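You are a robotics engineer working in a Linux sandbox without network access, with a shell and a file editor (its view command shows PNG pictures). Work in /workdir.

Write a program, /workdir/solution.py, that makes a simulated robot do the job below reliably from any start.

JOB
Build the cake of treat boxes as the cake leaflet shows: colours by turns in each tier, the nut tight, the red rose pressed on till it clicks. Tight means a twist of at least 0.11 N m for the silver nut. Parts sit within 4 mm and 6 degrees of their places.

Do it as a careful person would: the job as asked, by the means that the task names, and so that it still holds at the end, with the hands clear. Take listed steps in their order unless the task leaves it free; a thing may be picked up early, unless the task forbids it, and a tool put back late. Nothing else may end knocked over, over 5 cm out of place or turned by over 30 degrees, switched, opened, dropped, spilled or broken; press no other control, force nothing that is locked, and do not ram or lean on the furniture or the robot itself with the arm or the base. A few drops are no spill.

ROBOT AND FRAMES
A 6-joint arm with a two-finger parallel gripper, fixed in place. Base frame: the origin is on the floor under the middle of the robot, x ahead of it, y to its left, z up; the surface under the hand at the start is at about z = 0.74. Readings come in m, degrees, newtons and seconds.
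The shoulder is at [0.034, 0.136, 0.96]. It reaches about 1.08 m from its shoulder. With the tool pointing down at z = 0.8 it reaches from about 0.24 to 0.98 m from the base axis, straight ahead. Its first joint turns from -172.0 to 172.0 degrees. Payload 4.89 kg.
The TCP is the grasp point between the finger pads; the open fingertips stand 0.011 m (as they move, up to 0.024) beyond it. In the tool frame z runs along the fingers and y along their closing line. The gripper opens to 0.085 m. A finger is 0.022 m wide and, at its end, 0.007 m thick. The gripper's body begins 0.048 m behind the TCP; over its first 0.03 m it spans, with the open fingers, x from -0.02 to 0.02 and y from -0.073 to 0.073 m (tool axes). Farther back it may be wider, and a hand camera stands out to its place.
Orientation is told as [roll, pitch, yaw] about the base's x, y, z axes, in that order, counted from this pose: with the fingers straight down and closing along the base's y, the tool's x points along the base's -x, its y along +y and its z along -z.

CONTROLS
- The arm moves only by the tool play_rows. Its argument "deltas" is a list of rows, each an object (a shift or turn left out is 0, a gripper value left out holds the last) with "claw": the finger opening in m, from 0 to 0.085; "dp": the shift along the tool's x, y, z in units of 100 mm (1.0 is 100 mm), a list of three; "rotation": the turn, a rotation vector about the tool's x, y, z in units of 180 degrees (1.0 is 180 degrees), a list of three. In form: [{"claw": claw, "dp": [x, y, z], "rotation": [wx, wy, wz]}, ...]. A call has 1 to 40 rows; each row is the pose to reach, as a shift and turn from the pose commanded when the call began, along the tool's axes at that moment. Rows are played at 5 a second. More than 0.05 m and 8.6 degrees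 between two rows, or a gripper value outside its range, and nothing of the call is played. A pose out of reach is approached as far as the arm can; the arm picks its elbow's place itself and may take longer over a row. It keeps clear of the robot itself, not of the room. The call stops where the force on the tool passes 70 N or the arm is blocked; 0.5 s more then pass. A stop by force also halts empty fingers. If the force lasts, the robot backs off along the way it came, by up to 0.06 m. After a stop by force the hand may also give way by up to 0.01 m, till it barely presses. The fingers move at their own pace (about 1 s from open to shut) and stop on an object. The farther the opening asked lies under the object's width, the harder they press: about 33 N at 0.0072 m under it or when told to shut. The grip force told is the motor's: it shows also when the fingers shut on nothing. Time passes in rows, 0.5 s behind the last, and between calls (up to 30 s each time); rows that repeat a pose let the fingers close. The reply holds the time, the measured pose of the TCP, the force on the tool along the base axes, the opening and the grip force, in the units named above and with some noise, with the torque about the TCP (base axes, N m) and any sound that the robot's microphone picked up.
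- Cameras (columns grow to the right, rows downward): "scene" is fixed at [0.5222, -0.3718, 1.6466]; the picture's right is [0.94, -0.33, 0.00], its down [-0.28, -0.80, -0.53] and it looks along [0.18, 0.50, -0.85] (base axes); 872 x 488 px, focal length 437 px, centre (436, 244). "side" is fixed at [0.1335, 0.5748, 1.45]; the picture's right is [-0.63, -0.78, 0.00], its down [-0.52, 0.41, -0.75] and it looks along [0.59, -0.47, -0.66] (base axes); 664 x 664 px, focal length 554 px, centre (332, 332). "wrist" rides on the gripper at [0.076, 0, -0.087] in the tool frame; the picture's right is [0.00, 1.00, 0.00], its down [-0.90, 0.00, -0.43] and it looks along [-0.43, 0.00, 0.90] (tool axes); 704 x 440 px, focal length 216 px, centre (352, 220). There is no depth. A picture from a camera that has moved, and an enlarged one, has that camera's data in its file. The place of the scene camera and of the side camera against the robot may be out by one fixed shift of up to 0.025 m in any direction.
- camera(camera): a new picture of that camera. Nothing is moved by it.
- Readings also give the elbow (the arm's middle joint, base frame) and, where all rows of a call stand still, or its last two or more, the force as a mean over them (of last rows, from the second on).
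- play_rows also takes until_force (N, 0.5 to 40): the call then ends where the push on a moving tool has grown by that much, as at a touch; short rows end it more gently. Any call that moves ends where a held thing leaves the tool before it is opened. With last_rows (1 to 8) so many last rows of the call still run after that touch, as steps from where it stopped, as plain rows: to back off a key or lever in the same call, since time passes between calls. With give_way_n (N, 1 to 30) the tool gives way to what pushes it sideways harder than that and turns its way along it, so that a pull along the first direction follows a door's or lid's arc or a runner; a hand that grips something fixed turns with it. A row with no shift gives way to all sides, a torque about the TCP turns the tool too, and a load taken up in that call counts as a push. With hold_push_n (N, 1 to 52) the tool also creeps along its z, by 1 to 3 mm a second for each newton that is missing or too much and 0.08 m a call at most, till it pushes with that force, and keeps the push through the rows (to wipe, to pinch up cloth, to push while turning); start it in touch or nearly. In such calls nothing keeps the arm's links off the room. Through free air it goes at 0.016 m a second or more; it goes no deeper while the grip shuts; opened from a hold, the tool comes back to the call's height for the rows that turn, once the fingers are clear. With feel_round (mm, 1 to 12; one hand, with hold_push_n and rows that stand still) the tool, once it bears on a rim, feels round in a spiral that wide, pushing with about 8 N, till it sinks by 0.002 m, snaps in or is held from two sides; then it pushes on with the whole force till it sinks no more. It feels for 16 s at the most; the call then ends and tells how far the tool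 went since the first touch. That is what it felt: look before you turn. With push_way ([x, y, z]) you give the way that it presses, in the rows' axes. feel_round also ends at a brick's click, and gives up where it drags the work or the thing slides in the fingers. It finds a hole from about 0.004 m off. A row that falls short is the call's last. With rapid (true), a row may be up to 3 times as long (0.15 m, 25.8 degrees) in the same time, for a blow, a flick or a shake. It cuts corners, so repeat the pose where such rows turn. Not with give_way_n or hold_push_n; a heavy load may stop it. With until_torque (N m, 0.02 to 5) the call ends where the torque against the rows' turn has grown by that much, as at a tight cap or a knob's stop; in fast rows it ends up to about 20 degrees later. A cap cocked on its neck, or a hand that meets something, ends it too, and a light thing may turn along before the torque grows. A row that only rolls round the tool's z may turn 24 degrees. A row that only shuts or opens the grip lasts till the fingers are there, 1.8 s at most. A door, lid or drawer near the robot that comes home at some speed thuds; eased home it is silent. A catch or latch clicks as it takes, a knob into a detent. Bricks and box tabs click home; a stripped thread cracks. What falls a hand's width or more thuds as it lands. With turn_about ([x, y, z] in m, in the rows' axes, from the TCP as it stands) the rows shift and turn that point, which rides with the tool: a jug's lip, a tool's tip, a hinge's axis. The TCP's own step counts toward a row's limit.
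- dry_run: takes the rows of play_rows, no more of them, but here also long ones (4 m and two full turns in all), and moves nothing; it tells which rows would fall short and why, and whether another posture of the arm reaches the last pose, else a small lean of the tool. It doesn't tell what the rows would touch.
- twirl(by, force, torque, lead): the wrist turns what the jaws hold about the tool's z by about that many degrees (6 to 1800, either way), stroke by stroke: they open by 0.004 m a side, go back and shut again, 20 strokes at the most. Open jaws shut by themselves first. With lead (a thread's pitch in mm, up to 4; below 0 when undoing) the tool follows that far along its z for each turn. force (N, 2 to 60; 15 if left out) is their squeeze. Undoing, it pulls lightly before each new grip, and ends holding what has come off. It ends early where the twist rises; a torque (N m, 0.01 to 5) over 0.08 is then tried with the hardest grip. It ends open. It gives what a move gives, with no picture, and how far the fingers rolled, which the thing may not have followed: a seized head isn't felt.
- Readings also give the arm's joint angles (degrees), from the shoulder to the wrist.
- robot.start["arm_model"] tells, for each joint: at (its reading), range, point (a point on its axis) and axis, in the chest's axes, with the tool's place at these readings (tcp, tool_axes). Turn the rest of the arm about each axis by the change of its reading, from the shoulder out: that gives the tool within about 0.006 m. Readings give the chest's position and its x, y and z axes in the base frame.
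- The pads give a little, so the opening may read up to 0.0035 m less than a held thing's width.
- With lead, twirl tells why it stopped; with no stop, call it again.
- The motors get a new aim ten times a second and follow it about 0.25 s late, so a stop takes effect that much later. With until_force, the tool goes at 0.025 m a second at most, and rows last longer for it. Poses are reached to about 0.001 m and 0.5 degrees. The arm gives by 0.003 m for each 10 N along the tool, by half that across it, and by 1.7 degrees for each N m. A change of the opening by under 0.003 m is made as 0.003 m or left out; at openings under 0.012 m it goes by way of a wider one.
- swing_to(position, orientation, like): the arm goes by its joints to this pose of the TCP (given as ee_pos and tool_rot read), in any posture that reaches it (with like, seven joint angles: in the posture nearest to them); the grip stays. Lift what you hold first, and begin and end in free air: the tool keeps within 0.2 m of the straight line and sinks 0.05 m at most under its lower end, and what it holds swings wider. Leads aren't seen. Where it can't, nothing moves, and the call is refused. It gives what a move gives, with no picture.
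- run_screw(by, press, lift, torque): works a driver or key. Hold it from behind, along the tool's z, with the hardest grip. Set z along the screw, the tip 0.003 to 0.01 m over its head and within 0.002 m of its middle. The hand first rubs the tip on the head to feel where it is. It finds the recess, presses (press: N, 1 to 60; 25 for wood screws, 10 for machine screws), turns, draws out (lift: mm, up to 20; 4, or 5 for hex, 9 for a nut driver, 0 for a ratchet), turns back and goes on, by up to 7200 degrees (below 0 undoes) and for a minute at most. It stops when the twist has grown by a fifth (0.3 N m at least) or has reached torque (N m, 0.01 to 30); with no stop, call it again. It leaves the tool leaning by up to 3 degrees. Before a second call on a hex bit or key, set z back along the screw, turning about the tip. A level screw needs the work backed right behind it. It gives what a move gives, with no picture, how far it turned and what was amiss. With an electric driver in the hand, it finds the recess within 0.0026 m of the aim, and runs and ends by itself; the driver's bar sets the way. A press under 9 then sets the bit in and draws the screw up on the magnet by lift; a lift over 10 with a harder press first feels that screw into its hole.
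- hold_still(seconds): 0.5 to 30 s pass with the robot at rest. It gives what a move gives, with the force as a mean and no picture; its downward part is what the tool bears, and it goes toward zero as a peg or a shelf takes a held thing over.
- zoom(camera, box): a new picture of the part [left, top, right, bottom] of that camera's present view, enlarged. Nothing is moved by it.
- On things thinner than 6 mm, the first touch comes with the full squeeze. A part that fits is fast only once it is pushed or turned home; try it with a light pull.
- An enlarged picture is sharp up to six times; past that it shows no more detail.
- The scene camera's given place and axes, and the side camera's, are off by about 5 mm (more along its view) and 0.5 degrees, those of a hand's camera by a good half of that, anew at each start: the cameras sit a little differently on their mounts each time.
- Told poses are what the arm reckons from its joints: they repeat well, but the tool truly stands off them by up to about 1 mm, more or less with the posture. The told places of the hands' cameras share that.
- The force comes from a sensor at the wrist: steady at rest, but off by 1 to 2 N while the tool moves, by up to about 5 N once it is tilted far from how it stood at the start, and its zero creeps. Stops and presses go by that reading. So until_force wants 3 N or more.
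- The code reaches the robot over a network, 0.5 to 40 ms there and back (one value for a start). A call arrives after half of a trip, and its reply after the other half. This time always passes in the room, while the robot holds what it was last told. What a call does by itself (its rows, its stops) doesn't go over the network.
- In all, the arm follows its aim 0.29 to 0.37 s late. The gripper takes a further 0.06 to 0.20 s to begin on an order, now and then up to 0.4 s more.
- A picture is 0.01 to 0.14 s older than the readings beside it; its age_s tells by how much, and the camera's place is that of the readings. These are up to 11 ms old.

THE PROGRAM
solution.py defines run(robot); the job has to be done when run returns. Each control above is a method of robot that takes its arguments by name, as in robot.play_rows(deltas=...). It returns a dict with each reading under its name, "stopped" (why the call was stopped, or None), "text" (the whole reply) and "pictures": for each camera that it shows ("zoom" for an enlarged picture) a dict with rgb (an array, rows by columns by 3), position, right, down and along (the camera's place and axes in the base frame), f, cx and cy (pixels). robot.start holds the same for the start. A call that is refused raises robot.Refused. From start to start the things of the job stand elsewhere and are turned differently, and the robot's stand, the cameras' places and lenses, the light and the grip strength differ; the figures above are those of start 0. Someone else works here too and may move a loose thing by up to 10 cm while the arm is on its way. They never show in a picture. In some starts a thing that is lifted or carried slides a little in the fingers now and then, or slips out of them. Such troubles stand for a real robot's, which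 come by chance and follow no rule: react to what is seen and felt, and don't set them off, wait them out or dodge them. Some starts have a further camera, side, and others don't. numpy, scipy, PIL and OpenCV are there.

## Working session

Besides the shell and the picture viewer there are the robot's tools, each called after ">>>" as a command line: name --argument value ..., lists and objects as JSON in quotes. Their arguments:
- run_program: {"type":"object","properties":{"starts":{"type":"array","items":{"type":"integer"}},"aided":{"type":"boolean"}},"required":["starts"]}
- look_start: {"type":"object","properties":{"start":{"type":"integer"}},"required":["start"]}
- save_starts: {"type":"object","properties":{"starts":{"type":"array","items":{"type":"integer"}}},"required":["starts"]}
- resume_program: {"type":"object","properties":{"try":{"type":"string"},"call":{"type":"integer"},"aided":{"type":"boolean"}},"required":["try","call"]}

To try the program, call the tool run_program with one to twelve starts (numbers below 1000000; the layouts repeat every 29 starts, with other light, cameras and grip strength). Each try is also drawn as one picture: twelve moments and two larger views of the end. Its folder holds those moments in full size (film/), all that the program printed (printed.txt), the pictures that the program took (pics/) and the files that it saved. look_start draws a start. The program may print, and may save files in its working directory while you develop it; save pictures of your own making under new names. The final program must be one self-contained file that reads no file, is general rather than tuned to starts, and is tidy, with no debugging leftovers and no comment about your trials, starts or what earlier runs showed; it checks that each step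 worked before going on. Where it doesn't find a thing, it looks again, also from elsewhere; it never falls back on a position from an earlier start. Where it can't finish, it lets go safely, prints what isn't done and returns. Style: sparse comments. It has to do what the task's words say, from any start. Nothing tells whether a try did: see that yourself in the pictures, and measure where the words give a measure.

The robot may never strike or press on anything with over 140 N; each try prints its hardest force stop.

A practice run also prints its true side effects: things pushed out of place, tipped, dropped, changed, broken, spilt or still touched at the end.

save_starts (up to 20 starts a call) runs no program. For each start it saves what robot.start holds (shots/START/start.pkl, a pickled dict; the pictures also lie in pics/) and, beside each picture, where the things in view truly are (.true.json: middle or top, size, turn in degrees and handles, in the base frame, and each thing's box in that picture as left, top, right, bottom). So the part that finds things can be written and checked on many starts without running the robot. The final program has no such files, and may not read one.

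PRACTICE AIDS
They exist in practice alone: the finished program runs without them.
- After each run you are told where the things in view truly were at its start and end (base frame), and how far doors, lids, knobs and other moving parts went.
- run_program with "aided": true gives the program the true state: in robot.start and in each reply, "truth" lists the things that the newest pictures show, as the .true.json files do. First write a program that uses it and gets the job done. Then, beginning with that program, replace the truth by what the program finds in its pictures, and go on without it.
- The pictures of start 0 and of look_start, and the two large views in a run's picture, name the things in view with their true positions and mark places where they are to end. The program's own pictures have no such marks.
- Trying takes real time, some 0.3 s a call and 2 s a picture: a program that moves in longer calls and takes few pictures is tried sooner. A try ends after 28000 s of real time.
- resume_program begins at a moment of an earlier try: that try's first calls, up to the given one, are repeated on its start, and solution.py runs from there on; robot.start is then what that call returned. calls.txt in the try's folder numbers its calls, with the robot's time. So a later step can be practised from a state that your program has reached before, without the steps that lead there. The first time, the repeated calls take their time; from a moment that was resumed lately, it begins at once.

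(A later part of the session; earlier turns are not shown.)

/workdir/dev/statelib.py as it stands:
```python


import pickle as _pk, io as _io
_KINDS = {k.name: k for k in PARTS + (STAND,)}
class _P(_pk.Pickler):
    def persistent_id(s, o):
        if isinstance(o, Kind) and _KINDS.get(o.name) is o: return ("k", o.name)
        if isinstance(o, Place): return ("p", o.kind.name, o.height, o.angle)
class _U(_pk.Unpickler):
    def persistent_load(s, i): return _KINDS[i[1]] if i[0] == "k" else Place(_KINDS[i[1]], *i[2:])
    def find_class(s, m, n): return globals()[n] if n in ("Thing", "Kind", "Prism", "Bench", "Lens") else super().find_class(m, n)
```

```bash
cd /workdir && pgrep -af t_reg.py; tail -5 /tmp/reg_c10.txt; ls dev | head -80; wc -l dev/p*.py; cat dev/drop.sh; cat dev/show.sh
```

```text
64 stand 0.87 0.91 min 0.73 cpu 40 NR [694.  16.] [650.  66.]
65 stand 0.82 0.93 min 0.73 cpu 38 NR [ 489. -104.] [514. -26.]
66 stand 0.92 0.88 min 0.72 cpu 39 NR [546. -54.] [588.  53.]
67 stand 0.78 0.89 min 0.72 cpu 60 NR [ 661. -106.] [630.  29.]
68 stand 0.94 0.86 min 0.77 cpu 40 NR [ 660. -254.] [599.  57.]
base0.py
bodytest.py
dev_029.py
dims.py
dims2.py
dims3.py
drop.json
drop.sh
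droptest.py
ed.py
exp.py
extract.py
final.py
final_v1.py
final_v2.py
fliptest.py
hook.py
lastcake.py
lib.py
mk.sh
mkstate.py
mont.py
mounts.pkl
multi.py
off.py
off79.py
p1_geom.py
p2_vis.py
p3_arm.py
p47.pkl
p4_bench.py
p4_old.py
p5_build.py
p5_old.py
p5_v14.py
paths.pkl
raw.py
replay.py
res_nut.py
seqs.pkl
seqs_0.15_1_bad.pkl
seqs_0.1_0.3_bad.pkl
seqs_0.4_1.5_all.pkl
seqs_0.7_1.5_all.pkl
seqs_60_0.6_all.pkl
seqs_60_0.6_bad.pkl
seqs_A_0_all.pkl
seqs_B_0_all.pkl
seqs_D_0_all.pkl
show.sh
showlog.py
snaps.py
sol_017.py
sol_022.py
statelib.py
stress.py
stress2.py
sum.py
t_137.py
t_137b.py
t_137c.py
t_137d.py
t_137e.py
t_137f.py
t_47.py
t_79.py
t_79b.py
t_79c.py
t_c13.py
t_c26.py
t_check.py
t_collar.py
t_collar2.py
t_cover.py
t_crop.py
t_exp.py
t_find.py
t_follow.py
t_g20.py
t_grasps.py
   272 dev/p1_geom.py
   379 dev/p2_vis.py
   150 dev/p3_arm.py
   189 dev/p4_bench.py
    79 dev/p4_old.py
   657 dev/p5_build.py
   312 dev/p5_old.py
   507 dev/p5_v14.py
  2545 total
cd /workdir; echo "{\"state\": \"$1\", \"drops\": $2}" > dev/drop.json; sh dev/mk.sh "dev/statelib.py dev/droptest.py"
cd /workdir; d=$(ls -d runs/0* | tail -1); echo $d; sed -n '/DROPPED/,$p' $d/out.txt | sed 's/silver //g; s/red //g; s/\(spot[^>]*>\).*/\1/; s/doubtful.*//' | grep -v "collar\|inspect\|\] stand\|spot False 0.[89]\|spot False 1" | cut -c1-${1:-150} | head -${2:-40}
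```

```bash
cd /workdir && pkill -f t_reg.py; cat /tmp/reg_c10.txt | awk '{print}' | tail -12; cat dev/droptest.py; cat dev/p4_bench.py
```

```text
57 stand 0.72 0.90 min 0.81 cpu 94 NR [608. -99.] [609. -16.]
58 stand 0.94 0.92 min 0.73 cpu 35 NR [603.  26.] [592. 158.]
59 stand 0.89 0.90 min 0.66 cpu 56 NR [594. -86.] [528. -40.]
60 stand 0.83 0.88 min 0.70 cpu 61 NR [490. -17.] [428. -22.]
61 stand 0.94 0.91 min 0.57 cpu 100 NR [450. 115.] [460.  59.]
62 stand 0.83 0.94 min 0.76 cpu 36 NR [554.  33.] [490.  96.]
63 stand 0.87 0.91 min 0.72 cpu 39 NR [615. -37.] [591.  43.]
64 stand 0.87 0.91 min 0.73 cpu 40 NR [694.  16.] [650.  66.]
65 stand 0.82 0.93 min 0.73 cpu 38 NR [ 489. -104.] [514. -26.]
66 stand 0.92 0.88 min 0.72 cpu 39 NR [546. -54.] [588.  53.]
67 stand 0.78 0.89 min 0.72 cpu 60 NR [ 661. -106.] [630.  29.]
68 stand 0.94 0.86 min 0.77 cpu 40 NR [ 660. -254.] [599.  57.]


# ---- development only: goes on from a saved state and lets go of the part on its way
def _init(s, robot):
    import json
    cfg = json.load(open("/workdir/dev/drop.json")); s.cfg = cfg
    robot.start, s.bench, d = _U(open("/workdir/states/%s.pkl" % cfg["state"], "rb")).load()
    s.robot, s.held, s.arm = robot, None, Arm.__new__(Arm)
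    s.arm.__dict__.update(d); s.arm.robot = robot
    s.nudges = itertools.cycle(((-0.04, 0.05), (0.02, -0.05), (-0.07, -0.03), (0, 0)))
def _build(s):
    cfg, bench, arm = s.cfg, s.bench, s.arm
    tag = cfg["state"].split("_")[-1]
    places = {"nut": [NUT_PLACE], "rose": [ROSE_PLACE], "plate": [PLATE_PLACE], "column": [COLUMN_PLACE]}[tag]
    drops = list(cfg["drops"])
    def aim():
        if drops:
            r, a, z, lean = drops.pop(0)
            pose = frame(bench.stand.pose[:3, 3] + r * MM * flat(a * DEG) + z * MM * Z, rot(lean * DEG * flat(a * DEG + 1.0)) @ (arm.pose @ s.held.pose)[:3, :3])
            T = s.carrying(pose)
            s.move(shifted(T, max(0, arm.pose[2, 3] - T[2, 3]) * Z)); arm.go(T)
            arm.grip(s.held_width() + 0.012)
            note("DROPPED", r, a, z, lean)
            raise Trouble("dropped")
        return Baker.aim(s)
    s.aim = aim
    note("RESULT", s.insist(s.press_rose if tag == "rose" else functools.partial(s.fill, places), places))
Baker.__init__, Baker.build = _init, _build


# ---------------------------------------------------------------- the bench

MAT_HEIGHT, MAT_THICKNESS = 0.75, 10 * MM
PARTS = (PLATE, PINK, BLUE, CREAM, GREEN, ROSE, COLUMN, NUT)  # the plainest to see come first
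SEATED = 2.8 * MM  # the most that a part's corner may be off its place
UPPER_FLOOR = FLOOR + COLUMN.height + SMALL_FLOOR
NUT_SEAT = FLOOR + COLUMN.height + PLATE.height

Place = collections.namedtuple("Place", "kind height angle", defaults=[0.0])
COLUMN_PLACE, PLATE_PLACE = Place(COLUMN, FLOOR), Place(PLATE, FLOOR + COLUMN.height)
NUT_PLACE, ROSE_PLACE = Place(NUT, NUT_SEAT + 6 * MM), Place(ROSE, ROD_TOP - 7 * MM)  # where they first come to rest
LOWER_TIER = [Place((PINK, BLUE)[k % 2], FLOOR, (45 + 45 * k) * DEG) for k in range(8)]
UPPER_TIER = [Place((GREEN, CREAM)[k % 2], UPPER_FLOOR, (30 + 60 * k) * DEG) for k in range(6)]


def mat_colour(view):
    """The chroma of the largest of the greenest areas in a view."""
    tints = cv2.GaussianBlur(chroma(view.logs), (0, 0), 1)
    lit = (view.clear > 0) & (view.logs[..., 1] > np.median(view.logs[..., 1]) - 0.7)
    greenest = lit & (tints[..., 0] < np.percentile(tints[lit][:, 0], 3) + 0.07)
    count, labels, stats, _ = cv2.connectedComponentsWithStats(cv2.erode(greenest.astype(np.uint8), np.ones((3, 3))))
    return np.median(tints[labels == 1 + stats[1:, cv2.CC_STAT_AREA].argmax()], 0) if count > 1 else view.lens.mat


def mat_corners(views, stand):
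    x, y = [stand[k, 3] + np.arange(-reach, reach, 2 * MM) for k, reach in enumerate((0.35, 0.55))]
    points = np.dstack([*np.meshgrid(x, y, indexing="ij"), np.full((len(x), len(y)), stand[2, 3])])
    mat = np.zeros(points.shape[:2], bool)
    for view in views:
        uv = view.project(points)
        mat |= (likeness("mat", sample(view.logs, uv), view.lens.mat) > 0.5) & (sample(view.clear, uv) > 0.99)
    if not mat.any():
        raise Trouble("the mat is not to be seen")
    x, y = x[mat.sum(1) > 0.4 * mat.sum(1).max()], y[mat.sum(0) > 0.4 * mat.sum(0).max()]
    return np.array([x[0], y[0]]) - MM, np.array([x[-1], y[-1]]) + MM


def leaflet_foot(views, edge):
    """The line behind this point of the mat's edge where wood gives way to paper; the edge itself if none shows."""
    lines = [frame(edge + x * X, rot(turn * DEG * Z)) for x in np.arange(0.01, 0.16, 2 * MM) for turn in range(-30, 31)]
    sides = np.array([[x, y, 0] for x in (-2.5 * MM, 2.5 * MM) for y in np.arange(-0.16, 0.16, 8 * MM)])
    points, rises, seen = np.array([apply(line, sides) for line in lines]), 0.0, 1e-6
    for view in views:
        uv = view.project(points)
        before, behind = np.split(chroma(sample(view.logs, uv))[..., 1], 2, axis=1)
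        shown = np.minimum(*np.split(sample(view.clear, uv), 2, axis=1)) > 0.99
        rises, seen = rises + shown * np.clip((behind - before) / 0.08, -1, 1), seen + shown
    scores = (rises / seen).mean(1)
    note("leaflet %.2f" % scores.max(), (lines[scores.argmax()][:3, 3] - edge) / MM, yaw(lines[scores.argmax()]) / DEG)
    return lines[scores.argmax()] if scores.max() > 0.5 else frame(edge)


class Bench:
    """What stands where: the mat, the cake so far and the loose parts."""

    def __init__(self, stand, views):
        low, high = mat_corners(views, stand)
        self.stand, self.low, self.high, self.level = Thing(STAND, stand), low, high, stand[2, 3]
        self.built, self.loose, self.doubtful = {}, [], []
        self.mirages = []  # parts that a closer look did not bear out
        foot = leaflet_foot(views, np.array([high[0], stand[1, 3], self.level - MAT_THICKNESS]))
        leaflet = Kind("leaflet", [block((0, 0.3), (-0.3, 0.3), (-0.1, 0))], {})
        self.leaflet = Thing(leaflet, foot @ frame(R=rot(-60 * DEG * Y)))
        batten = Kind("batten", [block((low[0], high[0]), (-0.01, 0.01), (-0.01, 0.015))], {})
        self.battens = [Thing(batten, frame([0, y, self.level])) for y in (low[1] - 0.01, high[1] + 0.01)]

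    def things(self, but=None):
        return [thing for thing in [self.stand, *self.built.values(), *self.loose] if thing is not but]

    def on_mat(self, points, margin=0.0):
        return ((points[..., :2] > self.low + margin) & (points[..., :2] < self.high - margin)).all(-1)

    def ground(self, points, margin=0.0):
        return self.level - MAT_THICKNESS * ~self.on_mat(points, margin)

    def settled(self, thing):
        """The part's pose, raised if it would be sunk in the ground."""
        return shifted(thing.pose, max((self.ground(thing.corners, 8 * MM) - thing.corners[:, 2]).max(), 0) * Z)

    def clearance(self, points, but=None, enough=0.012):
        """How far these points stay from everything; below zero where they come too near the ground."""
        if (points[:, 2] - self.ground(points)).min() < 0.8 * MM:
            return -1.0
        gap = enough
        for thing in self.things(but) + [self.leaflet] + self.battens:
            near = points[norm(points - thing.middle, axis=1) < thing.kind.radius + gap]
            if len(near):
                gap = min(gap, thing.distance(near).min())
        return gap

    def pose(self, place, rise=0.0, out=0.0):
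        """The pose of a part in its place in the cake, or that far above and outside it."""
        radius = place.kind.orbit + out if place.kind.orbit else 0.0
        plate = self.built[PLATE_PLACE] if place in UPPER_TIER else self.stand
        at = np.r_[plate.pose[:2, 3], self.level + place.height + rise] + radius * flat(place.angle)
        return frame(at, rot(place.angle * Z))

    def misfit(self, place, pose):
        """How far the farthest corner of a part at this pose is from where it belongs."""
        goal = self.pose(place)
        if not place.kind.orbit:
            goal = goal @ frame(R=rot(yaw(pose) * Z))
        off = (apply(pose, place.kind.corners) - apply(goal, place.kind.corners)) * [1, 1, 0.7]  # heights are less sure
        return norm(off, axis=1).max()

    def stand_shift(self, views, held=()):
        """How far the views show the large plate to be from where it was; None if they don't show it there."""
        pose, others = self.stand.pose, [*self.built.values(), *held]
        stages = ((OUTLINE, [view.masked() for view in views], 6 * MM), (STAND, views, 1 * MM))
        for kind, seen, reach in stages:
            pose = fit(kind, pose, seen, shift=reach, rise=0.001 * MM, lean=1e-6, reach=reach, others=others)
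        edges = np.mean([agreement(kind, pose, seen, others)[0] for kind, seen, _ in stages])
        note("stand", (pose - self.stand.pose)[:2, 3] / MM, round(edges, 2))
        return (pose - self.stand.pose)[:3, 3] * [1, 1, 0] if edges > 0.3 else None

    def move_cake(self, by):
        for thing in [self.stand, *self.built.values()]:
            thing.pose = shifted(thing.pose, by)

    def missing(self, kind):
        return kind.count - sum(thing.kind is kind for thing in self.things())

    def strays(self):
        """The loose parts that lie on the cake."""
        centre = self.stand.pose[:2, 3]
        return [thing for thing in self.loose if norm(thing.corners[:, :2] - centre, axis=1).min() < 0.08]

    def covered(self, thing, eye):
        """The share of a part that other things hide from this eye."""
        points = apply(thing.pose, thing.kind.surface[::4])
        return np.any([other.hides(points, eye) for other in self.things(thing)], 0).mean()

    def in_the_open(self, points):
        """Which of the points are neither under the large plate nor behind the leaflet."""
        off = points - self.stand.pose[:3, 3]
        return ((norm(off[:, :2], axis=1) > 0.085) | (off[:, 2] > FLOOR)) & (self.leaflet.distance(points) > 0)

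    def berths(self, places, rise):
        """Those of the places where a part could rest this far above the mat, on the ground or on other things."""
        if rise <= -MAT_THICKNESS:
            places = places[~self.on_mat(places)]
        points = np.c_[places, np.full(len(places), self.level + rise + 6 * MM)]
        gap = np.full(len(places), np.inf)
        for thing in self.things():
            near = norm(points - thing.middle, axis=1) < thing.kind.radius + 0.02
            gap[near] = np.minimum(gap[near], thing.distance(points[near]))
        return places[(gap > 0) & ((gap < 0.02) | (rise <= 0)) & self.in_the_open(points)]

    def doubt(self, thing):
        """What its place counts against a part; pale ground, for one, is easily taken for the nut."""
        at = thing.middle
        astray = norm(at[:2] - at[:2].clip(self.low - 0.03, self.high + [0.05, 0]))
        misses = sum(other.kind is thing.kind and norm(other.middle - at) < 0.02 for other in self.mirages)
        on_pale = thing.kind is NUT and (at[2] > self.level + 0.02 or not self.on_mat(at, 0.012))
        return 3 * astray + 0.1 * (misses + on_pale) + (not self.in_the_open(at[None])[0])

    def adopt(self, found, least):
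        """Lists the surest of these as loose parts, as far as any are missing."""
        for thing in surest_first(found):
            if thing.score > least and self.missing(thing.kind) > 0 and not overlap(thing, self.things()):
                self.loose.append(thing)

    def take_stock(self, views, dropped=False, around=None):
        """Adds to the loose parts those that the views show: first those that rest flat, then any that have tumbled."""
        low, high = self.low - [0.11, 0.04], self.high + [0.08, 0.04]
        if around is not None:
            low, high = around - 0.11, around + 0.11
        places, plans, found = grid(low, high), [], {kind: [] for kind in PARTS}
        for view in views:
            middle = view.on_level(np.array(view.clear.shape[::-1])[None] / 2, self.level)[0, :2]
            plans.append(Plan(view, np.maximum(low - 0.04, middle - 0.22), np.minimum(high + 0.04, middle + 0.22),
                              self.level + 0.03))
        rises = (-0.005, 0.025, 0.05, 0.075, 0.1) if dropped else (-0.005,)
        for rests, rise in [(usual_rests, 0), (usual_rests, -MAT_THICKNESS)] + [(odd_rests, rise) for rise in rises]:
            for plan in plans:
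                plan.discount(self.things())
            for kind in PARTS:
                if self.missing(kind) > 0:
                    for thing in search(kind, plans, self.berths(places, rise), rests(kind, self.level + rise),
                                        self.things(), self.missing(kind) + 2):
                        thing.score -= self.doubt(thing)
                        found[kind].append(thing)
                    self.adopt(found[kind], 0.6 if around is None else 0.8)
        self.doubtful = []
        for kind in PARTS:
            self.adopt(found[kind], 0.35)
            self.doubtful += distinct([thing for thing in found[kind] if thing.score > 0.2], self.things())[:3]
```

```bash
cd /workdir && cat dev/p5_build.py | sed -n 1,340p
```

```text
# ---------------------------------------------------------------- building

ROOM = 6 * MM  # between each finger and a part that it is to grip
SQUEEZE, LIGHT_SQUEEZE = 7.5 * MM, 2.5 * MM
SNUG, TIGHT = 0.08, 0.14  # N m: the nut is spun down to the first, then turned on till it bears the second
SLIDES = sorted(itertools.product((0, 6, -6, 14, -14, 24, -24), (0, 4, 8), (0, 8, -8)),  # pitch, drop in mm, spin
                key=lambda slide: np.abs(slide) @ [2, 3, 2])


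def grasp(kind, turn, lean, past=0.0):
    """The tool's pose in the frame of the part that it holds."""
    height = max(kind.grip, kind.ledge + 2 * MM + 11 * MM * abs(np.sin(lean)))
    return frame(height * Z + past * np.sin(lean) * flat(turn), hand(turn, lean)) @ frame(-fingertip(kind.width) * Z)


def body_grasp(kind, turn, way):
    """The tool's pose in the frame of a part that it holds by top and bottom; a box short of its flower."""
    out = flat(turn)
    tip = max(kind.width / 2 + 3 * MM, (kind.corners @ out).max() - 20 * MM) if kind.orbit else -5 * MM
    axes = np.c_[np.cross(out, way * Z), way * Z, -out]
    return frame((tip + fingertip(kind.thickness)) * out + kind.thickness / 2 * Z, axes)


def by_body(G):
    return abs(G[2, 1]) > 0.7


def from_above(G):
    """Whether a part can be set upright in this grasp."""
    return G[2, 2] < 0 and not by_body(G)


def breadth(kind, G):
    """The width that the fingers span in this grasp."""
    return kind.thickness if by_body(G) else kind.width


def backed(T, kind, gap=0.012):
    """The pose from which the fingers go straight in to grip at T."""
    return T @ frame(-(kind.height - kind.grip + gap) * Z)


class Baker:
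    def __init__(self, robot):
        self.robot, self.arm = robot, Arm(robot)
        self.bench = None
        self.held = None  # its pose is in the tool frame
        self.nudges = itertools.cycle(((0, 0), (-0.04, 0.05), (0.02, -0.05), (-0.07, -0.03)))

    # Finding things

    def find_stand(self):
        low, high = np.array([0.3, -0.5]), np.array([1.05, 0.6])
        level = self.bench.level if self.bench else MAT_HEIGHT
        for x, y in ((0.68, 0.05), (0.58, 0.05), (0.7, 0.3), (0.7, -0.2)):
            self.move(frame([x, y, 1.12], hand()), claw=0.085)
            view = self.arm.look()
            if not self.bench:
                view.lens.mat = mat_colour(view)
            plan = Plan(view, low, high, level + RIM)
            for found in plan.propose(OUTLINE, grid(low, high, 3 * MM), [frame(level * Z)], 1):
                if found.score > 0.46:
                    return found.pose
        raise Trouble("the large plate is not to be seen")

    def view_mat(self, stand):
        views, nudge = [], next(self.nudges)
        for dx, dy in ((-0.13, 0), (-0.13, 0.26), (0.06, 0.26), (0.06, 0), (0.06, -0.26), (-0.13, -0.26)):
            point = stand[:3, 3] + [dx + nudge[0], dy + nudge[1], 0.01]
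            self.face(point, 0.36)
            views.append(self.arm.look(point, 0.185))
        return views

    def view_cake(self, stand):
        views = []
        for heading in (-80 * DEG, 80 * DEG):
            self.face(stand[:3, 3] + 0.06 * Z, 0.26, heading, 15 * DEG, 15 * DEG)
            views.append(self.arm.look(Thing(STAND, stand).corners, 0.015))
        return views

    def follow_cake(self):
        """Views the cake from two sides, and looks round for it if it is not where it was."""
        bench = self.bench
        for _ in range(2):
            views = self.view_cake(bench.stand.pose)
            shift = bench.stand_shift(views)
            if shift is not None:
                bench.move_cake(shift * (norm(shift) > 0.8 * MM))
                return views
            bench.move_cake((self.find_stand() - bench.stand.pose)[:3, 3])
        raise Trouble("the large plate could not be measured")

    def touch_floor(self, stand):
        """The height of the large plate's floor, by a light touch."""
        arm = self.arm
        floor = frame(stand[:3, 3] + [-0.06, 0, FLOOR + fingertip(0.02)], hand())
        arm.go(shifted(floor, 0.15 * Z), claw=0.02)
        arm.go(shifted(floor, 0.02 * Z), shifted(floor, 5 * MM * Z))
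        missed = arm.feel(shifted(floor, -6 * MM * Z), step=0.7 * MM, force=3)
        height = arm.pose[2, 3] - fingertip(arm.opening)
        arm.go(shifted(floor, 0.15 * Z))
        if missed:
            raise Trouble("the large plate is not where it was seen")
        return height

    def survey(self):
        self.arm.lens.error = np.eye(4)
        stand = self.find_stand()
        views, close = self.view_mat(stand), self.view_cake(stand)
        self.arm.find_mount(views + close)
        stand = calibrate(stand, views + close, 5 * MM)
        if agreement(STAND, stand, close)[0] < 0.55:
            raise Trouble("the large plate could not be measured")
        note("seen", stand[:3, 3] / MM)
        stand[2, 3] = self.touch_floor(stand) - FLOOR
        stand = calibrate(stand, views + close, 0.1 * MM)
        self.bench = Bench(stand, views)
        self.bench.take_stock(views)
        note("survey", stand[:3, 3] / MM, self.bench.low, self.bench.high, np.array(agreement(STAND, stand, close)), "missing", [(k.name, self.bench.missing(k)) for k in PARTS if self.bench.missing(k)], "odd", [t for t in self.bench.loose if t.score < 0.6 or tilt(t.pose) > 0.05], "doubtful", self.bench.doubtful)

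    def check(self, place, views):
        """Looks for a part in its place, and lists it as built or, if it is off, as loose."""
        bench, kind = self.bench, place.kind
        felt = bench.built.pop(place, None)
        others, found = list(bench.built.values()), []
        for rise, lean, reach, doubt in ((0.6, 0.3, 1.5, 0), (4, 8, 4, 0.2 / len(views))):
            pose = fit(kind, bench.pose(place), views, rise=rise * MM, lean=lean * DEG, reach=reach * MM, others=others)
            found.append(Thing(kind, pose, np.prod(agreement(kind, pose, views, others)) - doubt))
        thing = max(found, key=lambda thing: thing.score)
        note("check", round(place.angle / DEG), thing, "misfit %.1f" % (bench.misfit(place, thing.pose) / MM))
        snap(views[-1], [thing] + others)
        if thing.score > 0.45 and bench.misfit(place, thing.pose) < SEATED and kind is not ROSE:
            bench.built[place] = thing
        elif felt and not kind.orbit:
            bench.built[place] = felt  # it was felt going down the rod
        else:
            bench.adopt([thing], 0.45)
        return place in bench.built

    def spot(self, thing, views, reach, tumbled=False):
        """Measures a loose part afresh, within reach of where it was; tells how well the last view bears it out."""
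        bench, kind, middle = self.bench, thing.kind, thing.middle
        margin, known = reach + kind.radius + 0.03, bench.things(thing)
        plans = [Plan(view, middle[:2] - margin, middle[:2] + margin, middle[2]) for view in views[-1 - tumbled:]]
        groups = odd_rests(kind, thing.corners[:, 2].min()) if tumbled else usual_rests(kind, bench.level)
        places = grid(middle[:2] - reach, middle[:2] + reach)
        found = [other for other in search(kind, plans, places, groups, known, 1 if tumbled else 3, views, [thing.pose])
                 if bench.in_the_open(other.middle[None])[0]]
        score = min(found[0].score, np.prod(agreement(kind, found[0].pose, views[-1:], known))) if found else 0.0
        note("spot", tumbled, "%.2f" % score, found[:2])
        if score > 0.3:
            thing.pose, thing.score = collar_side(found[0].pose, views) if kind is NUT else found[0].pose, score
        return score

    def locate(self, thing, heading):
        """Looks at a loose part from near by, and around it if it has gone; gives the views that show it."""
        arm, opening = self.arm, thing.kind.width + 2 * ROOM

        def drawback(side):
            eye = thing.middle + 0.19 * Z - 0.08 * flat(side)
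            return max(self.bench.covered(thing, eye), 0.15) + 0.01 * abs(wrap(side - arm.bearing(arm.pose)))

        for distance, reach in ((0.2, 0.03), (0.3, 0.12), (0.2, 0.03)):
            self.face(thing.middle, distance, heading, claw=opening)
            views = [arm.look(thing.corners, reach + 0.01)]
            score = self.spot(thing, views, reach)
            if reach > 0.1:
                continue
            if score > 0.15 and (score < 0.7 or tilt(thing.pose) > 5 * DEG):
                aside = min(heading - 90 * DEG, heading + 90 * DEG, key=drawback)
                self.face(thing.middle, distance, aside, 15 * DEG, claw=opening)
                views.append(arm.look(thing.corners, reach + 0.01))
                score = self.spot(thing, views, 0.02, tumbled=True)
            if score > 0.5:
                return views
        return None

    def hunt(self, lost):
        """Looks from three sides for a part that has fallen out of the fingers."""
        arm, bench = self.arm, self.bench
        point, views = np.r_[lost.middle[:2], bench.level + 0.03], []
        for heading in (-90 * DEG, 90 * DEG, 0):
            self.face(point, 0.32, heading, 15 * DEG)
            views.append(arm.look(point, 0.14))
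        for thing in bench.loose:
            if apart(thing.pose, lost.pose) < 0.11:
                self.spot(thing, views, 0.02)
        bench.take_stock(views, dropped=True, around=point[:2])
        note("hunt", bench.missing(lost.kind), bench.loose[-1:], bench.doubtful)

    # Moving about

    def move(self, goal, claw=None):
        """Goes to a pose by a low and short way above the loose parts, round or over the cake."""
        arm, bench = self.arm, self.bench
        if not bench:
            return arm.go(goal, claw=claw)
        arriving = hand_points(round((claw or arm.opening) / MM))
        points = np.vstack([arriving, apply(self.held.pose, self.held.kind.surface) if self.held
                            else hand_points(round(arm.opening / MM))])

        def raised(T, height):
            return shifted(T, max(bench.level + height - apply(T, points)[:, 2].min(), 0) * Z)

        def detours(a, b):
            centre = bench.stand.pose[:3, 3] * [1, 1, 0]
            first, last = [np.arctan2(*(T[:3, 3] - centre)[1::-1]) for T in (a, b)]
            poses = arm.path([b], 0.02, a)
            short = wrap(last - first)
            for way in (short, short - np.sign(short) * 2 * np.pi):
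                angles = np.linspace(first, first + way, len(poses) + 2)[1:]
                yield [frame(centre + max(0.1, apart(T, bench.stand.pose)) * flat(angle) + T[2, 3] * Z, T[:3, :3])
                       for T, angle in zip(poses, angles)][1::2]

        def clear(T, ends):
            needed = min(0.006 + 0.15 * min(apart(T, end) for end in ends), 0.012)
            return arm.reaches(T, 0.002, np.pi) and bench.clearance(apply(T, points), enough=0.013) > needed

        ways = []
        for height in np.arange(0.07, 0.24, 0.015):
            a, b = raised(arm.pose, height), raised(goal, height)
            for via in ([], *detours(a, b)):
                ways.append((5 * height + sum(map(apart, [a, *via], [*via, b])), a, via, b))
        for _, a, via, b in sorted(ways, key=lambda way: way[0]):
            if (all(clear(T, (a, b)) for T in arm.path([a, *via, b], 0.015, a))
                    and all(bench.clearance(apply(T, arriving)) > 0 for T in arm.path([goal], 0.01, b))):
                return arm.go(a, a, *via, b, b, goal, claw=claw)
        raise Trouble("there is no clear way for the arm")

    def face(self, point, distance, heading=0.0, lean=0.0, ahead=8 * DEG, claw=0.085):
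        """Goes to see the point from this distance, or from farther if the hand needs the room."""
        for farther in (0, 0.03, 0.06, 0.1):
            T = self.arm.vantage(point, distance + farther, heading, lean, ahead)
            if not self.bench or self.bench.clearance(apply(T, hand_points(round(claw / MM)))) > 0.01:
                return self.move(T, claw)
        raise Trouble("there is no room to look from")

    def room_for(self, kind, pose, G, but=None):
        """The open hand's clearance in this grasp of a part at this pose, and on its ways to and from it."""
        T = pose @ G
        poses = [T, shifted(T, 0.02 * Z), backed(T, kind), shifted(backed(T, kind), 0.04 * Z)]
        if not all(self.arm.reaches(tool) for tool in poses + [shifted(T, 0.075 * Z)]):
            return -1.0
        points = hand_points(round((breadth(kind, G) + 2 * ROOM) / MM))
        return min(self.bench.clearance(apply(tool, points), but) for tool in poses)

    # Picking up

    def choose_grasp(self, thing, goal):
        """A grasp that takes the part to its goal or, failing that, to a better spot; and whether it is the first."""
        kind, thing.pose = thing.kind, self.bench.settled(thing)
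        if kind.orbit:
            # The camera makes a box out best from its rounded side.
            direct = [(side + turn, 0, cost + abs(turn) / 10)
                      for side, cost in ((180, 0), (0, 16)) for turn in range(-60, 61, 20)]
        else:
            axis = thing.pose[:3, 2]
            thing.pose = frame(thing.pose[:3, 3], rot(swing(axis)) @ rot(np.arctan2(axis[1], axis[0]) * Z))
            direct = [(a, 25 * (kind is COLUMN), 0) for a in range(0, 360, 15)]
        others = [(a, lean, abs(lean) / 5) for a in range(0, 360, 15) for lean in (0, 15, 25, 35, -25, -45, -60, -75)]
        under = [(a, lean, cost) for a in range(0, 360, 15) for lean, cost in ((-60, 0), (-45, 10), (-75, 15))]
        direct, others, under = [[(cost - past / 6, side @ grasp(kind, turn * DEG, lean * DEG, past * MM))
                                  for turn, lean, cost in choices for past in ((6, 3, 0) if lean else (6,))]
                                 for choices, side in ((direct, np.eye(4)), (others, np.eye(4)), (under, kind.over))]
        bodily = [(0, body_grasp(kind, way * turn * DEG, side)) for way, side in itertools.product((1, -1), repeat=2)
                  for turn in ((60, 75, 90, 165, 180) if kind.orbit else (135, 150, 165, 180))]
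        ends = [np.eye(4)] + [kind.over] * (kind is COLUMN)
        for choices in (direct, others, under * (kind in (NUT, ROSE)), bodily * (kind is not PLATE)):
            options = []
            for (cost, G), end in itertools.product(choices, ends):
                T = thing.pose @ end @ G
                if T[2, 2] < -0.48:
                    options.append((cost + abs(wrap(heading_of(T) - self.arm.bearing(T))) + 8 * (1 + T[2, 2]), end, G))
            best, lowest = None, np.inf
            for cost, end, G in sorted(options, key=lambda option: option[0]):
                if cost >= lowest:
                    break
                room = self.room_for(kind, thing.pose @ end, G, thing)
                if choices is direct and kind.orbit and room > 0:
                    room = min(room, self.room_for(kind, goal, G, thing))
                cost += (0.012 - room) / MM
                if room > (2 if choices is direct else 0.5) * MM and cost < lowest:
                    best, lowest = (end, G), cost
            if best:
                thing.pose = thing.pose @ best[0]
                return best[1], choices is direct
        return None, False

    def pick(self, thing, goal):
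        """Picks the part up; tells whether it is then held as its goal needs."""
        arm, bench, kind = self.arm, self.bench, thing.kind
        G, _ = self.choose_grasp(thing, goal)
        expected = copy.copy(thing)
        views = self.locate(thing, 0.0 if G is None else heading_of(thing.pose @ G))
        if not views:
            bench.loose.remove(thing)
            bench.mirages.append(expected)
            return False
        G, direct = self.choose_grasp(thing, goal)
        if G is None:
            note("no grasp", thing)
            return False
        before, width = Thing(kind, thing.pose), breadth(kind, G)
        self.move(backed(thing.pose @ G, kind), claw=width + 2 * ROOM)
        views.append(arm.look(thing.corners, 0.01))
        score, axis = self.spot(thing, views, 0.004), thing.pose[:3, 2]
        if kind is COLUMN:
            axis = axis * np.sign(axis @ before.pose[:3, 2])
        if score < 0.45 or norm(thing.middle - before.middle) > 0.005 or axis @ before.pose[:3, 2] < 0.9:
            return False
        if not kind.orbit:
            tipped = rot(np.cross(before.pose[:3, 2], axis)) @ before.pose[:3, :3]
            thing.pose = frame(thing.middle, tipped) @ frame(-kind.middle)
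        T = bench.settled(thing) @ G
        if not arm.feel(backed(T, kind, 4 * MM), T, T):
            raise Trouble(f"the fingers met something at the {kind.name}")
        arm.grip(width - (LIGHT_SQUEEZE if by_body(G) else SQUEEZE))
        note("gripped", direct, arm.opening, arm.force, "lean %.0f" % (np.arccos(-T[2, 2]) / DEG))
        if not self.grips(width):
            raise Trouble(f"the {kind.name} is not between the fingers")
        bench.loose.remove(thing)
        pose = inv(arm.pose) @ thing.pose
        self.held = Thing(kind, shifted(pose, -apply(pose, G[:3, 3])[1] * Y))
        if not arm.feel(*[shifted(arm.pose, 0.02 * Z)] * 2, force=10):
            raise Trouble(f"the {kind.name} does not come along")
        self.inspect(1 * MM)
        return direct

    def grips(self, width):
        return -4.5 * MM < self.arm.opening - width < 3 * MM

    def held_width(self):
        return breadth(self.held.kind, inv(self.held.pose))

    def holding(self):
        return self.held and self.grips(self.held_width())

    def inspect(self, play=0.15 * MM):
```

```bash
cd /workdir && cat dev/p5_build.py | sed -n 340,660p
```

```text
    def inspect(self, play=0.15 * MM):
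        """Measures how the part sits in the fingers: it may have slid along the pads, but only by play across them."""
        arm, kind = self.arm, self.held.kind
        view = arm.look(apply(arm.pose, self.held.corners), 0.01)
        others = [thing for thing in self.bench.things() if apart(thing.pose, arm.pose) < 0.15]
        pads = frame((fingertip(self.held_width()) - 6 * MM) * Z)
        best, highest = None, 0.0
        expected = apply(view.tool, self.held.corners)
        for pitch, drop, spin in SLIDES:
            grip = shifted(view.tool @ pads, -drop * MM * Z)
            slid = frame(R=rot(pitch * DEG * Y)) @ inv(pads) @ self.held.pose @ frame(R=rot(spin * DEG * Z))
            for across, roll in ((0.15 * MM, 0.5 * DEG), (play, 1.5 * DEG)):
                pose = solve(kind, [view], lambda x: (grip @ frame(x[:3], rot(x[3:])) @ slid, arm.lens.error),
                             np.array([1.5 * MM, across, 1 * MM, roll, 2 * DEG, 5 * DEG]), 1.5 * MM, others)
                edges, colours = agreement(kind, pose, [view], others)
                score = edges + 0.05 * np.exp(-(norm(apply(pose, kind.corners) - expected, axis=1).max() / 0.003) ** 2)
                if score > highest + 0.02 and colours > 0.4:
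                    best, highest = pose, score
            if highest > 0.85:
                break
        snap(view, [Thing(kind, pose if best is None else best)])
        if highest < 0.58 or not self.holding():
            raise Trouble(f"the {kind.name} is not in the fingers as it should be")
        change = inv(self.held.pose) @ inv(view.tool) @ best
        note("inspect", change[:3, 3] / MM, rotvec(change[:3, :3]) / DEG, round(highest, 2))
        self.held.pose = inv(view.tool) @ best

    def fetch(self, kind, goal):
        bench, tried = self.bench, []
        for _ in range(5):
            loose = [thing for thing in bench.loose if thing.kind is kind]
            doubtful = [thing for thing in bench.doubtful if thing.kind is kind and not overlap(thing, bench.things())]
            if doubtful and all(tried.count(thing) > 1 for thing in loose):
                loose = doubtful[:1]
                bench.doubtful.remove(loose[0])
                bench.loose += loose
            if not loose:
                break
            tried.append(min(loose, key=lambda thing: apart(thing.pose, goal) + tilt(thing.pose) - 0.2 * thing.score
                             + 0.5 * tried.count(thing)))
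            if self.pick(tried[-1], goal):
                return
            if self.held:
                self.set_aside()
        raise Trouble(f"no {kind.name} could be found and picked up")

    # Setting down

    def carrying(self, pose):
        """The tool's pose that brings the held part to this pose."""
        return pose @ inv(self.held.pose)

    def let_go(self):
        """Opens the fingers and draws them clear; gives the part where it was left."""
        arm, kind = self.arm, self.held.kind
        thing = Thing(kind, arm.pose @ self.held.pose)
        arm.grip(self.held_width() + 2 * ROOM)
        self.held = None
        arm.go(backed(arm.pose, kind), step=0.015)
        return thing

    def attitude(self):
        """How the held part can be set down: upright, or as near to that as the grasp allows."""
        kind, G = self.held.kind, inv(self.held.pose)
        if by_body(G) and kind.orbit:
            return min((rests[0][:3, :3] for rests in usual_rests(kind, 0)), key=lambda R: R[2] @ G[:3, 2])
        lean = swing(-G[:3, 2])
        # An upturned part is laid on its side first; one held from the side is set on its edge, to tip home.
        give = max(norm(lean) - (45 if kind.orbit else 60) * DEG, 0) if from_above(G) else 90 * DEG
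        return rot(-lean * give / (norm(lean) + 1e-9))

    def set_aside(self):
        """Puts the held part on a free spot of the mat, to be gripped afresh."""
        arm, bench, kind = self.arm, self.bench, self.held.kind
        G, tipped = inv(self.held.pose), self.attitude()
        fingers = apply(G, hand_points(round((self.held_width() + 2 * ROOM) / MM)))
        lift = np.clip((kind.corners @ tipped[2]).min() - (fingers @ tipped[2]).min() + 1.2 * MM, 0, 5 * MM)
        spots = [shifted(rest, [*xy, lift]) for rest in resting(kind, bench.level, tipped, 30 * DEG)
                 for xy in grid(bench.low + 0.03, bench.high - 0.03, 0.02)]

        def cost(spot):
            T = self.carrying(spot)
            crosswise = 90 * DEG * (G[2, 2] > 0.2)  # held from below, the part is next taken from the opposite side
            return apart(spot, arm.pose) + 0.03 * abs(abs(wrap(heading_of(T) - arm.bearing(T))) - crosswise)

        def better(spot):
            following = self.choose_grasp(Thing(kind, spot), spot)[0]
            return following is not None and from_above(following)

        spots.sort(key=cost)
        for gap, spot in itertools.product((0.03, 0.015), spots):
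            body = apply(spot, kind.surface) + MM * Z
            if (bench.on_mat(body, 0.015).all() and arm.reaches(frame(spot[:3, 3] + 0.13 * Z, hand()), 0.04)
                    and bench.clearance(body, enough=gap) >= gap
                    and self.room_for(kind, spot, G) > 0.2 * gap and (from_above(G) or better(spot))):
                break
        else:
            raise Trouble(f"there is no room to put the {kind.name} down")
        note("set aside", Thing(kind, spot))
        self.move(self.carrying(shifted(spot, 0.02 * Z)))
        self.inspect()
        arm.feel(self.carrying(shifted(spot, 4 * MM * Z)))
        arm.feel(self.carrying(shifted(spot, -1 * MM * Z)), step=1 * MM)
        bench.loose.append(self.let_go())

    def aim(self):
        """Measures the held part and the cake; gives the shift at which the cake is seen from here."""
        bench = self.bench
        self.inspect()
        view = self.arm.look(bench.stand.corners)
        shift = bench.stand_shift([view], [Thing(self.held.kind, view.tool @ self.held.pose)])
        if shift is None or norm(shift) > 2 * MM:
            raise Trouble("the cake is not where it was")
        return shift

    def set_box(self, place):
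        arm, bench, kind = self.arm, self.bench, place.kind

        def at(rise, out=0.0):
            return self.carrying(bench.pose(place, rise, out))

        self.fetch(kind, bench.pose(place, out=4 * MM))
        for _ in range(3):
            self.move(at(kind.height + 0.012, 4 * MM))
            self.inspect()
            arm.go(at(kind.ledge + 4 * MM, 4 * MM), step=0.015)
            if arm.feel(at(9 * MM, 4 * MM), at(9 * MM), at(9 * MM)):
                arm.feel(at(-0.3 * MM), step=1.5 * MM)
            self.inspect()
            note("down %.1f" % (bench.misfit(place, arm.pose @ self.held.pose) / MM), arm.force)
            if bench.misfit(place, arm.pose @ self.held.pose) < 0.65 * SEATED:
                thing = self.let_go()
                if self.check(place, [arm.look(thing.corners, 0.01)]):
                    return
                break
        raise Trouble(f"the {kind.name} does not sit in its place")

    def thread(self, place):
        """Brings a part down over the rod till it rests."""
        arm, bench, kind = self.arm, self.bench, place.kind
        self.fetch(kind, bench.pose(place))
        heading, shift = arm.bearing(bench.stand.pose @ frame(R=DOWN)), np.zeros(3)

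        def at(height):
            pose = shifted(bench.pose(place, height - place.height), shift)
            return self.carrying(pose @ frame(R=rot((heading - heading_of(self.carrying(pose))) * Z)))

        def height():
            return (arm.pose @ self.held.pose)[2, 3] - bench.level

        for _ in range(3):
            self.move(at(ROD_TOP + 0.012))
            shift = 0.5 * self.aim()
            arm.go(at(ROD_TOP + 3 * MM), step=0.01)
            if not arm.feel(at(ROD_TOP - 4 * MM), step=1 * MM, force=8):
                note("blocked", height() / MM, arm.force)
                shift = self.feel_for_rod(at(ROD_TOP + 1 * MM))
            if shift is None:
                shift = np.zeros(3)
                continue
            arm.feel(at(place.height + 3 * MM), step=(3 if kind in (COLUMN, PLATE) else 1) * MM, force=10)
            arm.feel(at(place.height - 4 * MM), step=0.8 * MM, force=6)
            note("rests at", height() / MM, arm.force)
            if height() < place.height + 3 * MM:
                return
        raise Trouble(f"the {kind.name} does not go down the rod")

    def feel_for_rod(self, above):
        """Tries spots round the aim till the held part slips over the rod; gives its offset there."""
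        arm = self.arm
        for radius, count in ((0.9 * MM, 6), (1.8 * MM, 12)):
            for angle in np.arange(count) * 2 * np.pi / count:
                T = shifted(above, radius * flat(angle))
                arm.go(shifted(arm.pose, (above - arm.pose)[2, 3] * Z), T)
                if arm.feel(shifted(T, -5 * MM * Z), step=1 * MM, force=6):
                    note("found rod", radius, angle / DEG)
                    return (arm.pose @ self.held.pose - self.bench.stand.pose)[:3, 3] * [1, 1, 0]
        return None

    def set_on_rod(self, place):
        self.thread(place)
        self.bench.built[place] = self.let_go()

    # The steps of the leaflet

    def fill(self, places):
        for thing in self.bench.strays():
            self.pick(thing, thing.pose)
            if self.held:
                self.set_aside()
        for place in places:
            if place not in self.bench.built:
                (self.set_box if place.kind.orbit else self.set_on_rod)(place)
        views = self.follow_cake()
        if not all([self.check(place, views) for place in places]):
            raise Trouble("a part is not in its place")

    def wring(self):
        """Turns the nut on in short steps, reading the twist after each; gives the twist if it is then tight."""
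        arm, start, idle, borne = self.arm, self.arm.pose, self.arm.twist, []
        arm.grip(0)
        arm.play([arm.pose @ frame(2 * MM * Z)])  # a light push keeps the cake from turning along
        for _ in range(20):
            if len(borne) == 3 or not self.grips(NUT.width) or arm.play([arm.pose @ frame(R=rot(4 * DEG * Z))]):
                break
            if arm.twist - idle > TIGHT:
                borne.append(arm.twist - idle)
            note("twist %.2f idle %.2f" % (arm.twist - idle, idle))
        arm.grip(NUT.width + 2 * ROOM)
        arm.go(start)
        return np.mean(borne) if len(borne) == 3 else None

    def tighten(self):
        arm, bench = self.arm, self.bench
        nut = bench.built[NUT_PLACE]
        G = grasp(NUT, arm.bearing(bench.stand.pose @ frame(R=DOWN)), 0)
        T = bench.pose(Place(NUT, NUT_SEAT), 1.5 * MM) @ G
        self.move(backed(T, NUT, 0.025), claw=NUT.width + 2 * ROOM)
        if not arm.feel(backed(T, NUT, 4 * MM), T, T):
            raise Trouble("the fingers met something at the nut")
        for _ in range(10):
            snug = arm.read(self.robot.twirl(by=900, force=15, lead=1.0, torque=SNUG))
            note("twirl", snug, arm.pose[:3, 3] / MM)
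            arm.go(T)
            twist = snug and self.wring()
            if twist:
                break
        else:
            raise Trouble("the nut does not get tight")
        arm.go(backed(T, NUT, 0.025), step=0.015)
        views = self.follow_cake()
        others = bench.things(nut)
        nut.pose = fit(NUT, bench.pose(Place(NUT, NUT_SEAT)), views, shift=1 * MM, lean=1 * DEG, others=others)
        note("nut", nut, np.array(agreement(NUT, nut.pose, views, others)))
        if nut.pose[2, 3] > bench.level + NUT_SEAT + 3 * MM:
            raise Trouble("the nut is not down on the small plate")
        print(f"The nut is tight at {twist:.2f} N m.")

    def press_rose(self):
        arm = self.arm
        self.thread(ROSE_PLACE)
        rest = arm.pose
        for force in (20, 28, 36):
            arm.feel(shifted(rest, -force * 0.6 * MM * Z), step=0.8 * MM, force=force)
            note("pressed", force, arm.heard, (arm.pose - rest)[:3, 3] / MM, arm.force)
            if "snap" in arm.heard or "click" in arm.heard:
                self.bench.built[ROSE_PLACE] = self.let_go()
                return
        raise Trouble("the rose does not click")

    def recover(self, places):
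        """Gets the hand free and takes stock anew."""
        arm, bench = self.arm, self.bench
        arm.read(self.robot.hold_still(seconds=1.0))
        if self.holding():
            try:
                self.set_aside()
            except Trouble:
                if self.holding():
                    raise
        lost, self.held = self.held and Thing(self.held.kind, arm.pose @ self.held.pose), None
        arm.grip(min(arm.opening + 0.015, 0.085))
        arm.go(arm.pose @ frame(-0.03 * Z), step=0.015)
        if not bench:
            return
        if not lost:
            bench.loose = []
        views = self.follow_cake()
        for place in places:
            self.check(place, views)
        if lost and bench.missing(lost.kind) > 0:
            self.hunt(lost)
        if any(bench.missing(kind) > 0 for kind in PARTS):
            bench.take_stock(self.view_mat(bench.stand.pose), dropped=True)
            note("stock", "missing", [(k.name, self.bench.missing(k)) for k in PARTS if self.bench.missing(k)], "odd", [t for t in self.bench.loose if t.score < 0.6 or tilt(t.pose) > 0.05], "doubtful", self.bench.doubtful)

    def insist(self, step, places=()):
        for attempt in range(4 + len(places) // 2):
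            try:
                if attempt:
                    self.recover(places)
                step()
                return True
            except (Trouble, self.robot.Refused) as trouble:
                print(f"Trying again: {trouble}.")
        return False

    def withdraw(self):
        """Puts down what is held, on whatever is below if need be, and takes the hand away."""
        arm = self.arm
        if self.holding():
            with contextlib.suppress(Trouble):
                self.set_aside()
        if self.holding():
            arm.feel(shifted(arm.pose, (self.bench.level - arm.pose[2, 3]) * Z))
            self.let_go()
        self.held = None
        if self.bench:
            self.move(frame(self.bench.stand.pose[:3, 3] + [-0.2, 0, 0.3], hand()), claw=0.085)

    def build(self):
        steps = [("finding the parts", self.survey, [])]
        for name, places in (("the column", [COLUMN_PLACE]), ("the large boxes", LOWER_TIER),
                             ("the small plate", [PLATE_PLACE]), ("the small boxes", UPPER_TIER),
                             ("the nut", [NUT_PLACE])):
            steps.append((name, functools.partial(self.fill, places), places))
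        steps += [("tightening the nut", self.tighten, []), ("the rose", self.press_rose, [ROSE_PLACE])]
        while steps and self.insist(*steps[0][1:]):
            steps.pop(0)
        try:
            self.withdraw()
        except (Trouble, self.robot.Refused) as trouble:
            print(f"The hand could not be withdrawn: {trouble}.")
        print("Not done: " + ", ".join(step[0] for step in steps) + "." if steps else "The cake is built.")


def run(robot):
    Baker(robot).build()
```

>>> resume_program --try "053_start55" --call 318

```text
start 55: the program ran to its end; ended at 1086 s after 165 calls; force stops 0; side effects: none; picture: runs/054_start55/film.png
truly, at the start (base frame, m): cake column middle [0.54, 0.179, 0.771], turned -101.0 degrees; small cake plate middle [0.806, -0.108, 0.775], turned -86.0 degrees; large blue wedge box middle [0.778, 0.243, 0.777], turned -173.0 degrees; large pink wedge box middle [0.674, 0.241, 0.777], turned 171.0 degrees; large blue wedge box middle [0.57, 0.243, 0.777], turned -177.0 degrees; large pink wedge box middle [0.778, 0.334, 0.777], turned 176.0 degrees; large blue wedge box middle [0.674, 0.336, 0.777], turned -170.0 degrees; large pink wedge box middle [0.513, 0.396, 0.777], turned 8.0 degrees; large blue wedge box middle [0.778, 0.425, 0.777], turned 171.0 degrees; large pink wedge box middle [0.674, 0.427, 0.777], turned -177.0 degrees; small green wedge box middle [0.678, -0.056, 0.772], turned 49.0 degrees; small cream wedge box middle [0.632, -0.182, 0.772], turned -116.0 degrees; small green wedge box middle [0.66, -0.283, 0.772], turned -52.0 degrees; small cream wedge box middle [0.534, -0.084, 0.772], turned 127.0 degrees; small green wedge box middle [0.555, -0.172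, 0.772], turned -170.0 degrees; small cream wedge box middle [0.555, -0.26, 0.772], turned -173.0 degrees
truly, at the end (base frame, m): cake column middle [0.697, 0.081, 0.797], turned -174.0 degrees; small cake plate middle [0.697, 0.08, 0.844], turned -69.0 degrees; large blue wedge box middle [0.698, 0.126, 0.803], turned 90.0 degrees; large pink wedge box middle [0.73, 0.112, 0.803], turned 45.0 degrees; large blue wedge box middle [0.651, 0.081, 0.803], turned 179.0 degrees; large pink wedge box middle [0.665, 0.113, 0.803], turned 135.0 degrees; large blue wedge box middle [0.696, 0.034, 0.803], turned -91.0 degrees; large pink wedge box middle [0.664, 0.047, 0.803], turned -135.0 degrees; large blue wedge box middle [0.742, 0.079, 0.803], turned 0.0 degrees; large pink wedge box middle [0.729, 0.047, 0.803], turned -46.0 degrees; small green wedge box middle [0.723, 0.095, 0.844], turned 30.0 degrees; small cream wedge box middle [0.67, 0.065, 0.844], turned -150.0 degrees; small green wedge box middle [0.696, 0.05, 0.844], turned -91.0 degrees; small cream wedge box middle [0.697, 0.11, 0.844], turned 90.0 degrees; small green wedge box middle [0.671, 0.095, 0.844], turned 150.0 degrees; small cream wedge box middle [0.723, 0.065, 0.844], turned -30.0 degrees
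```

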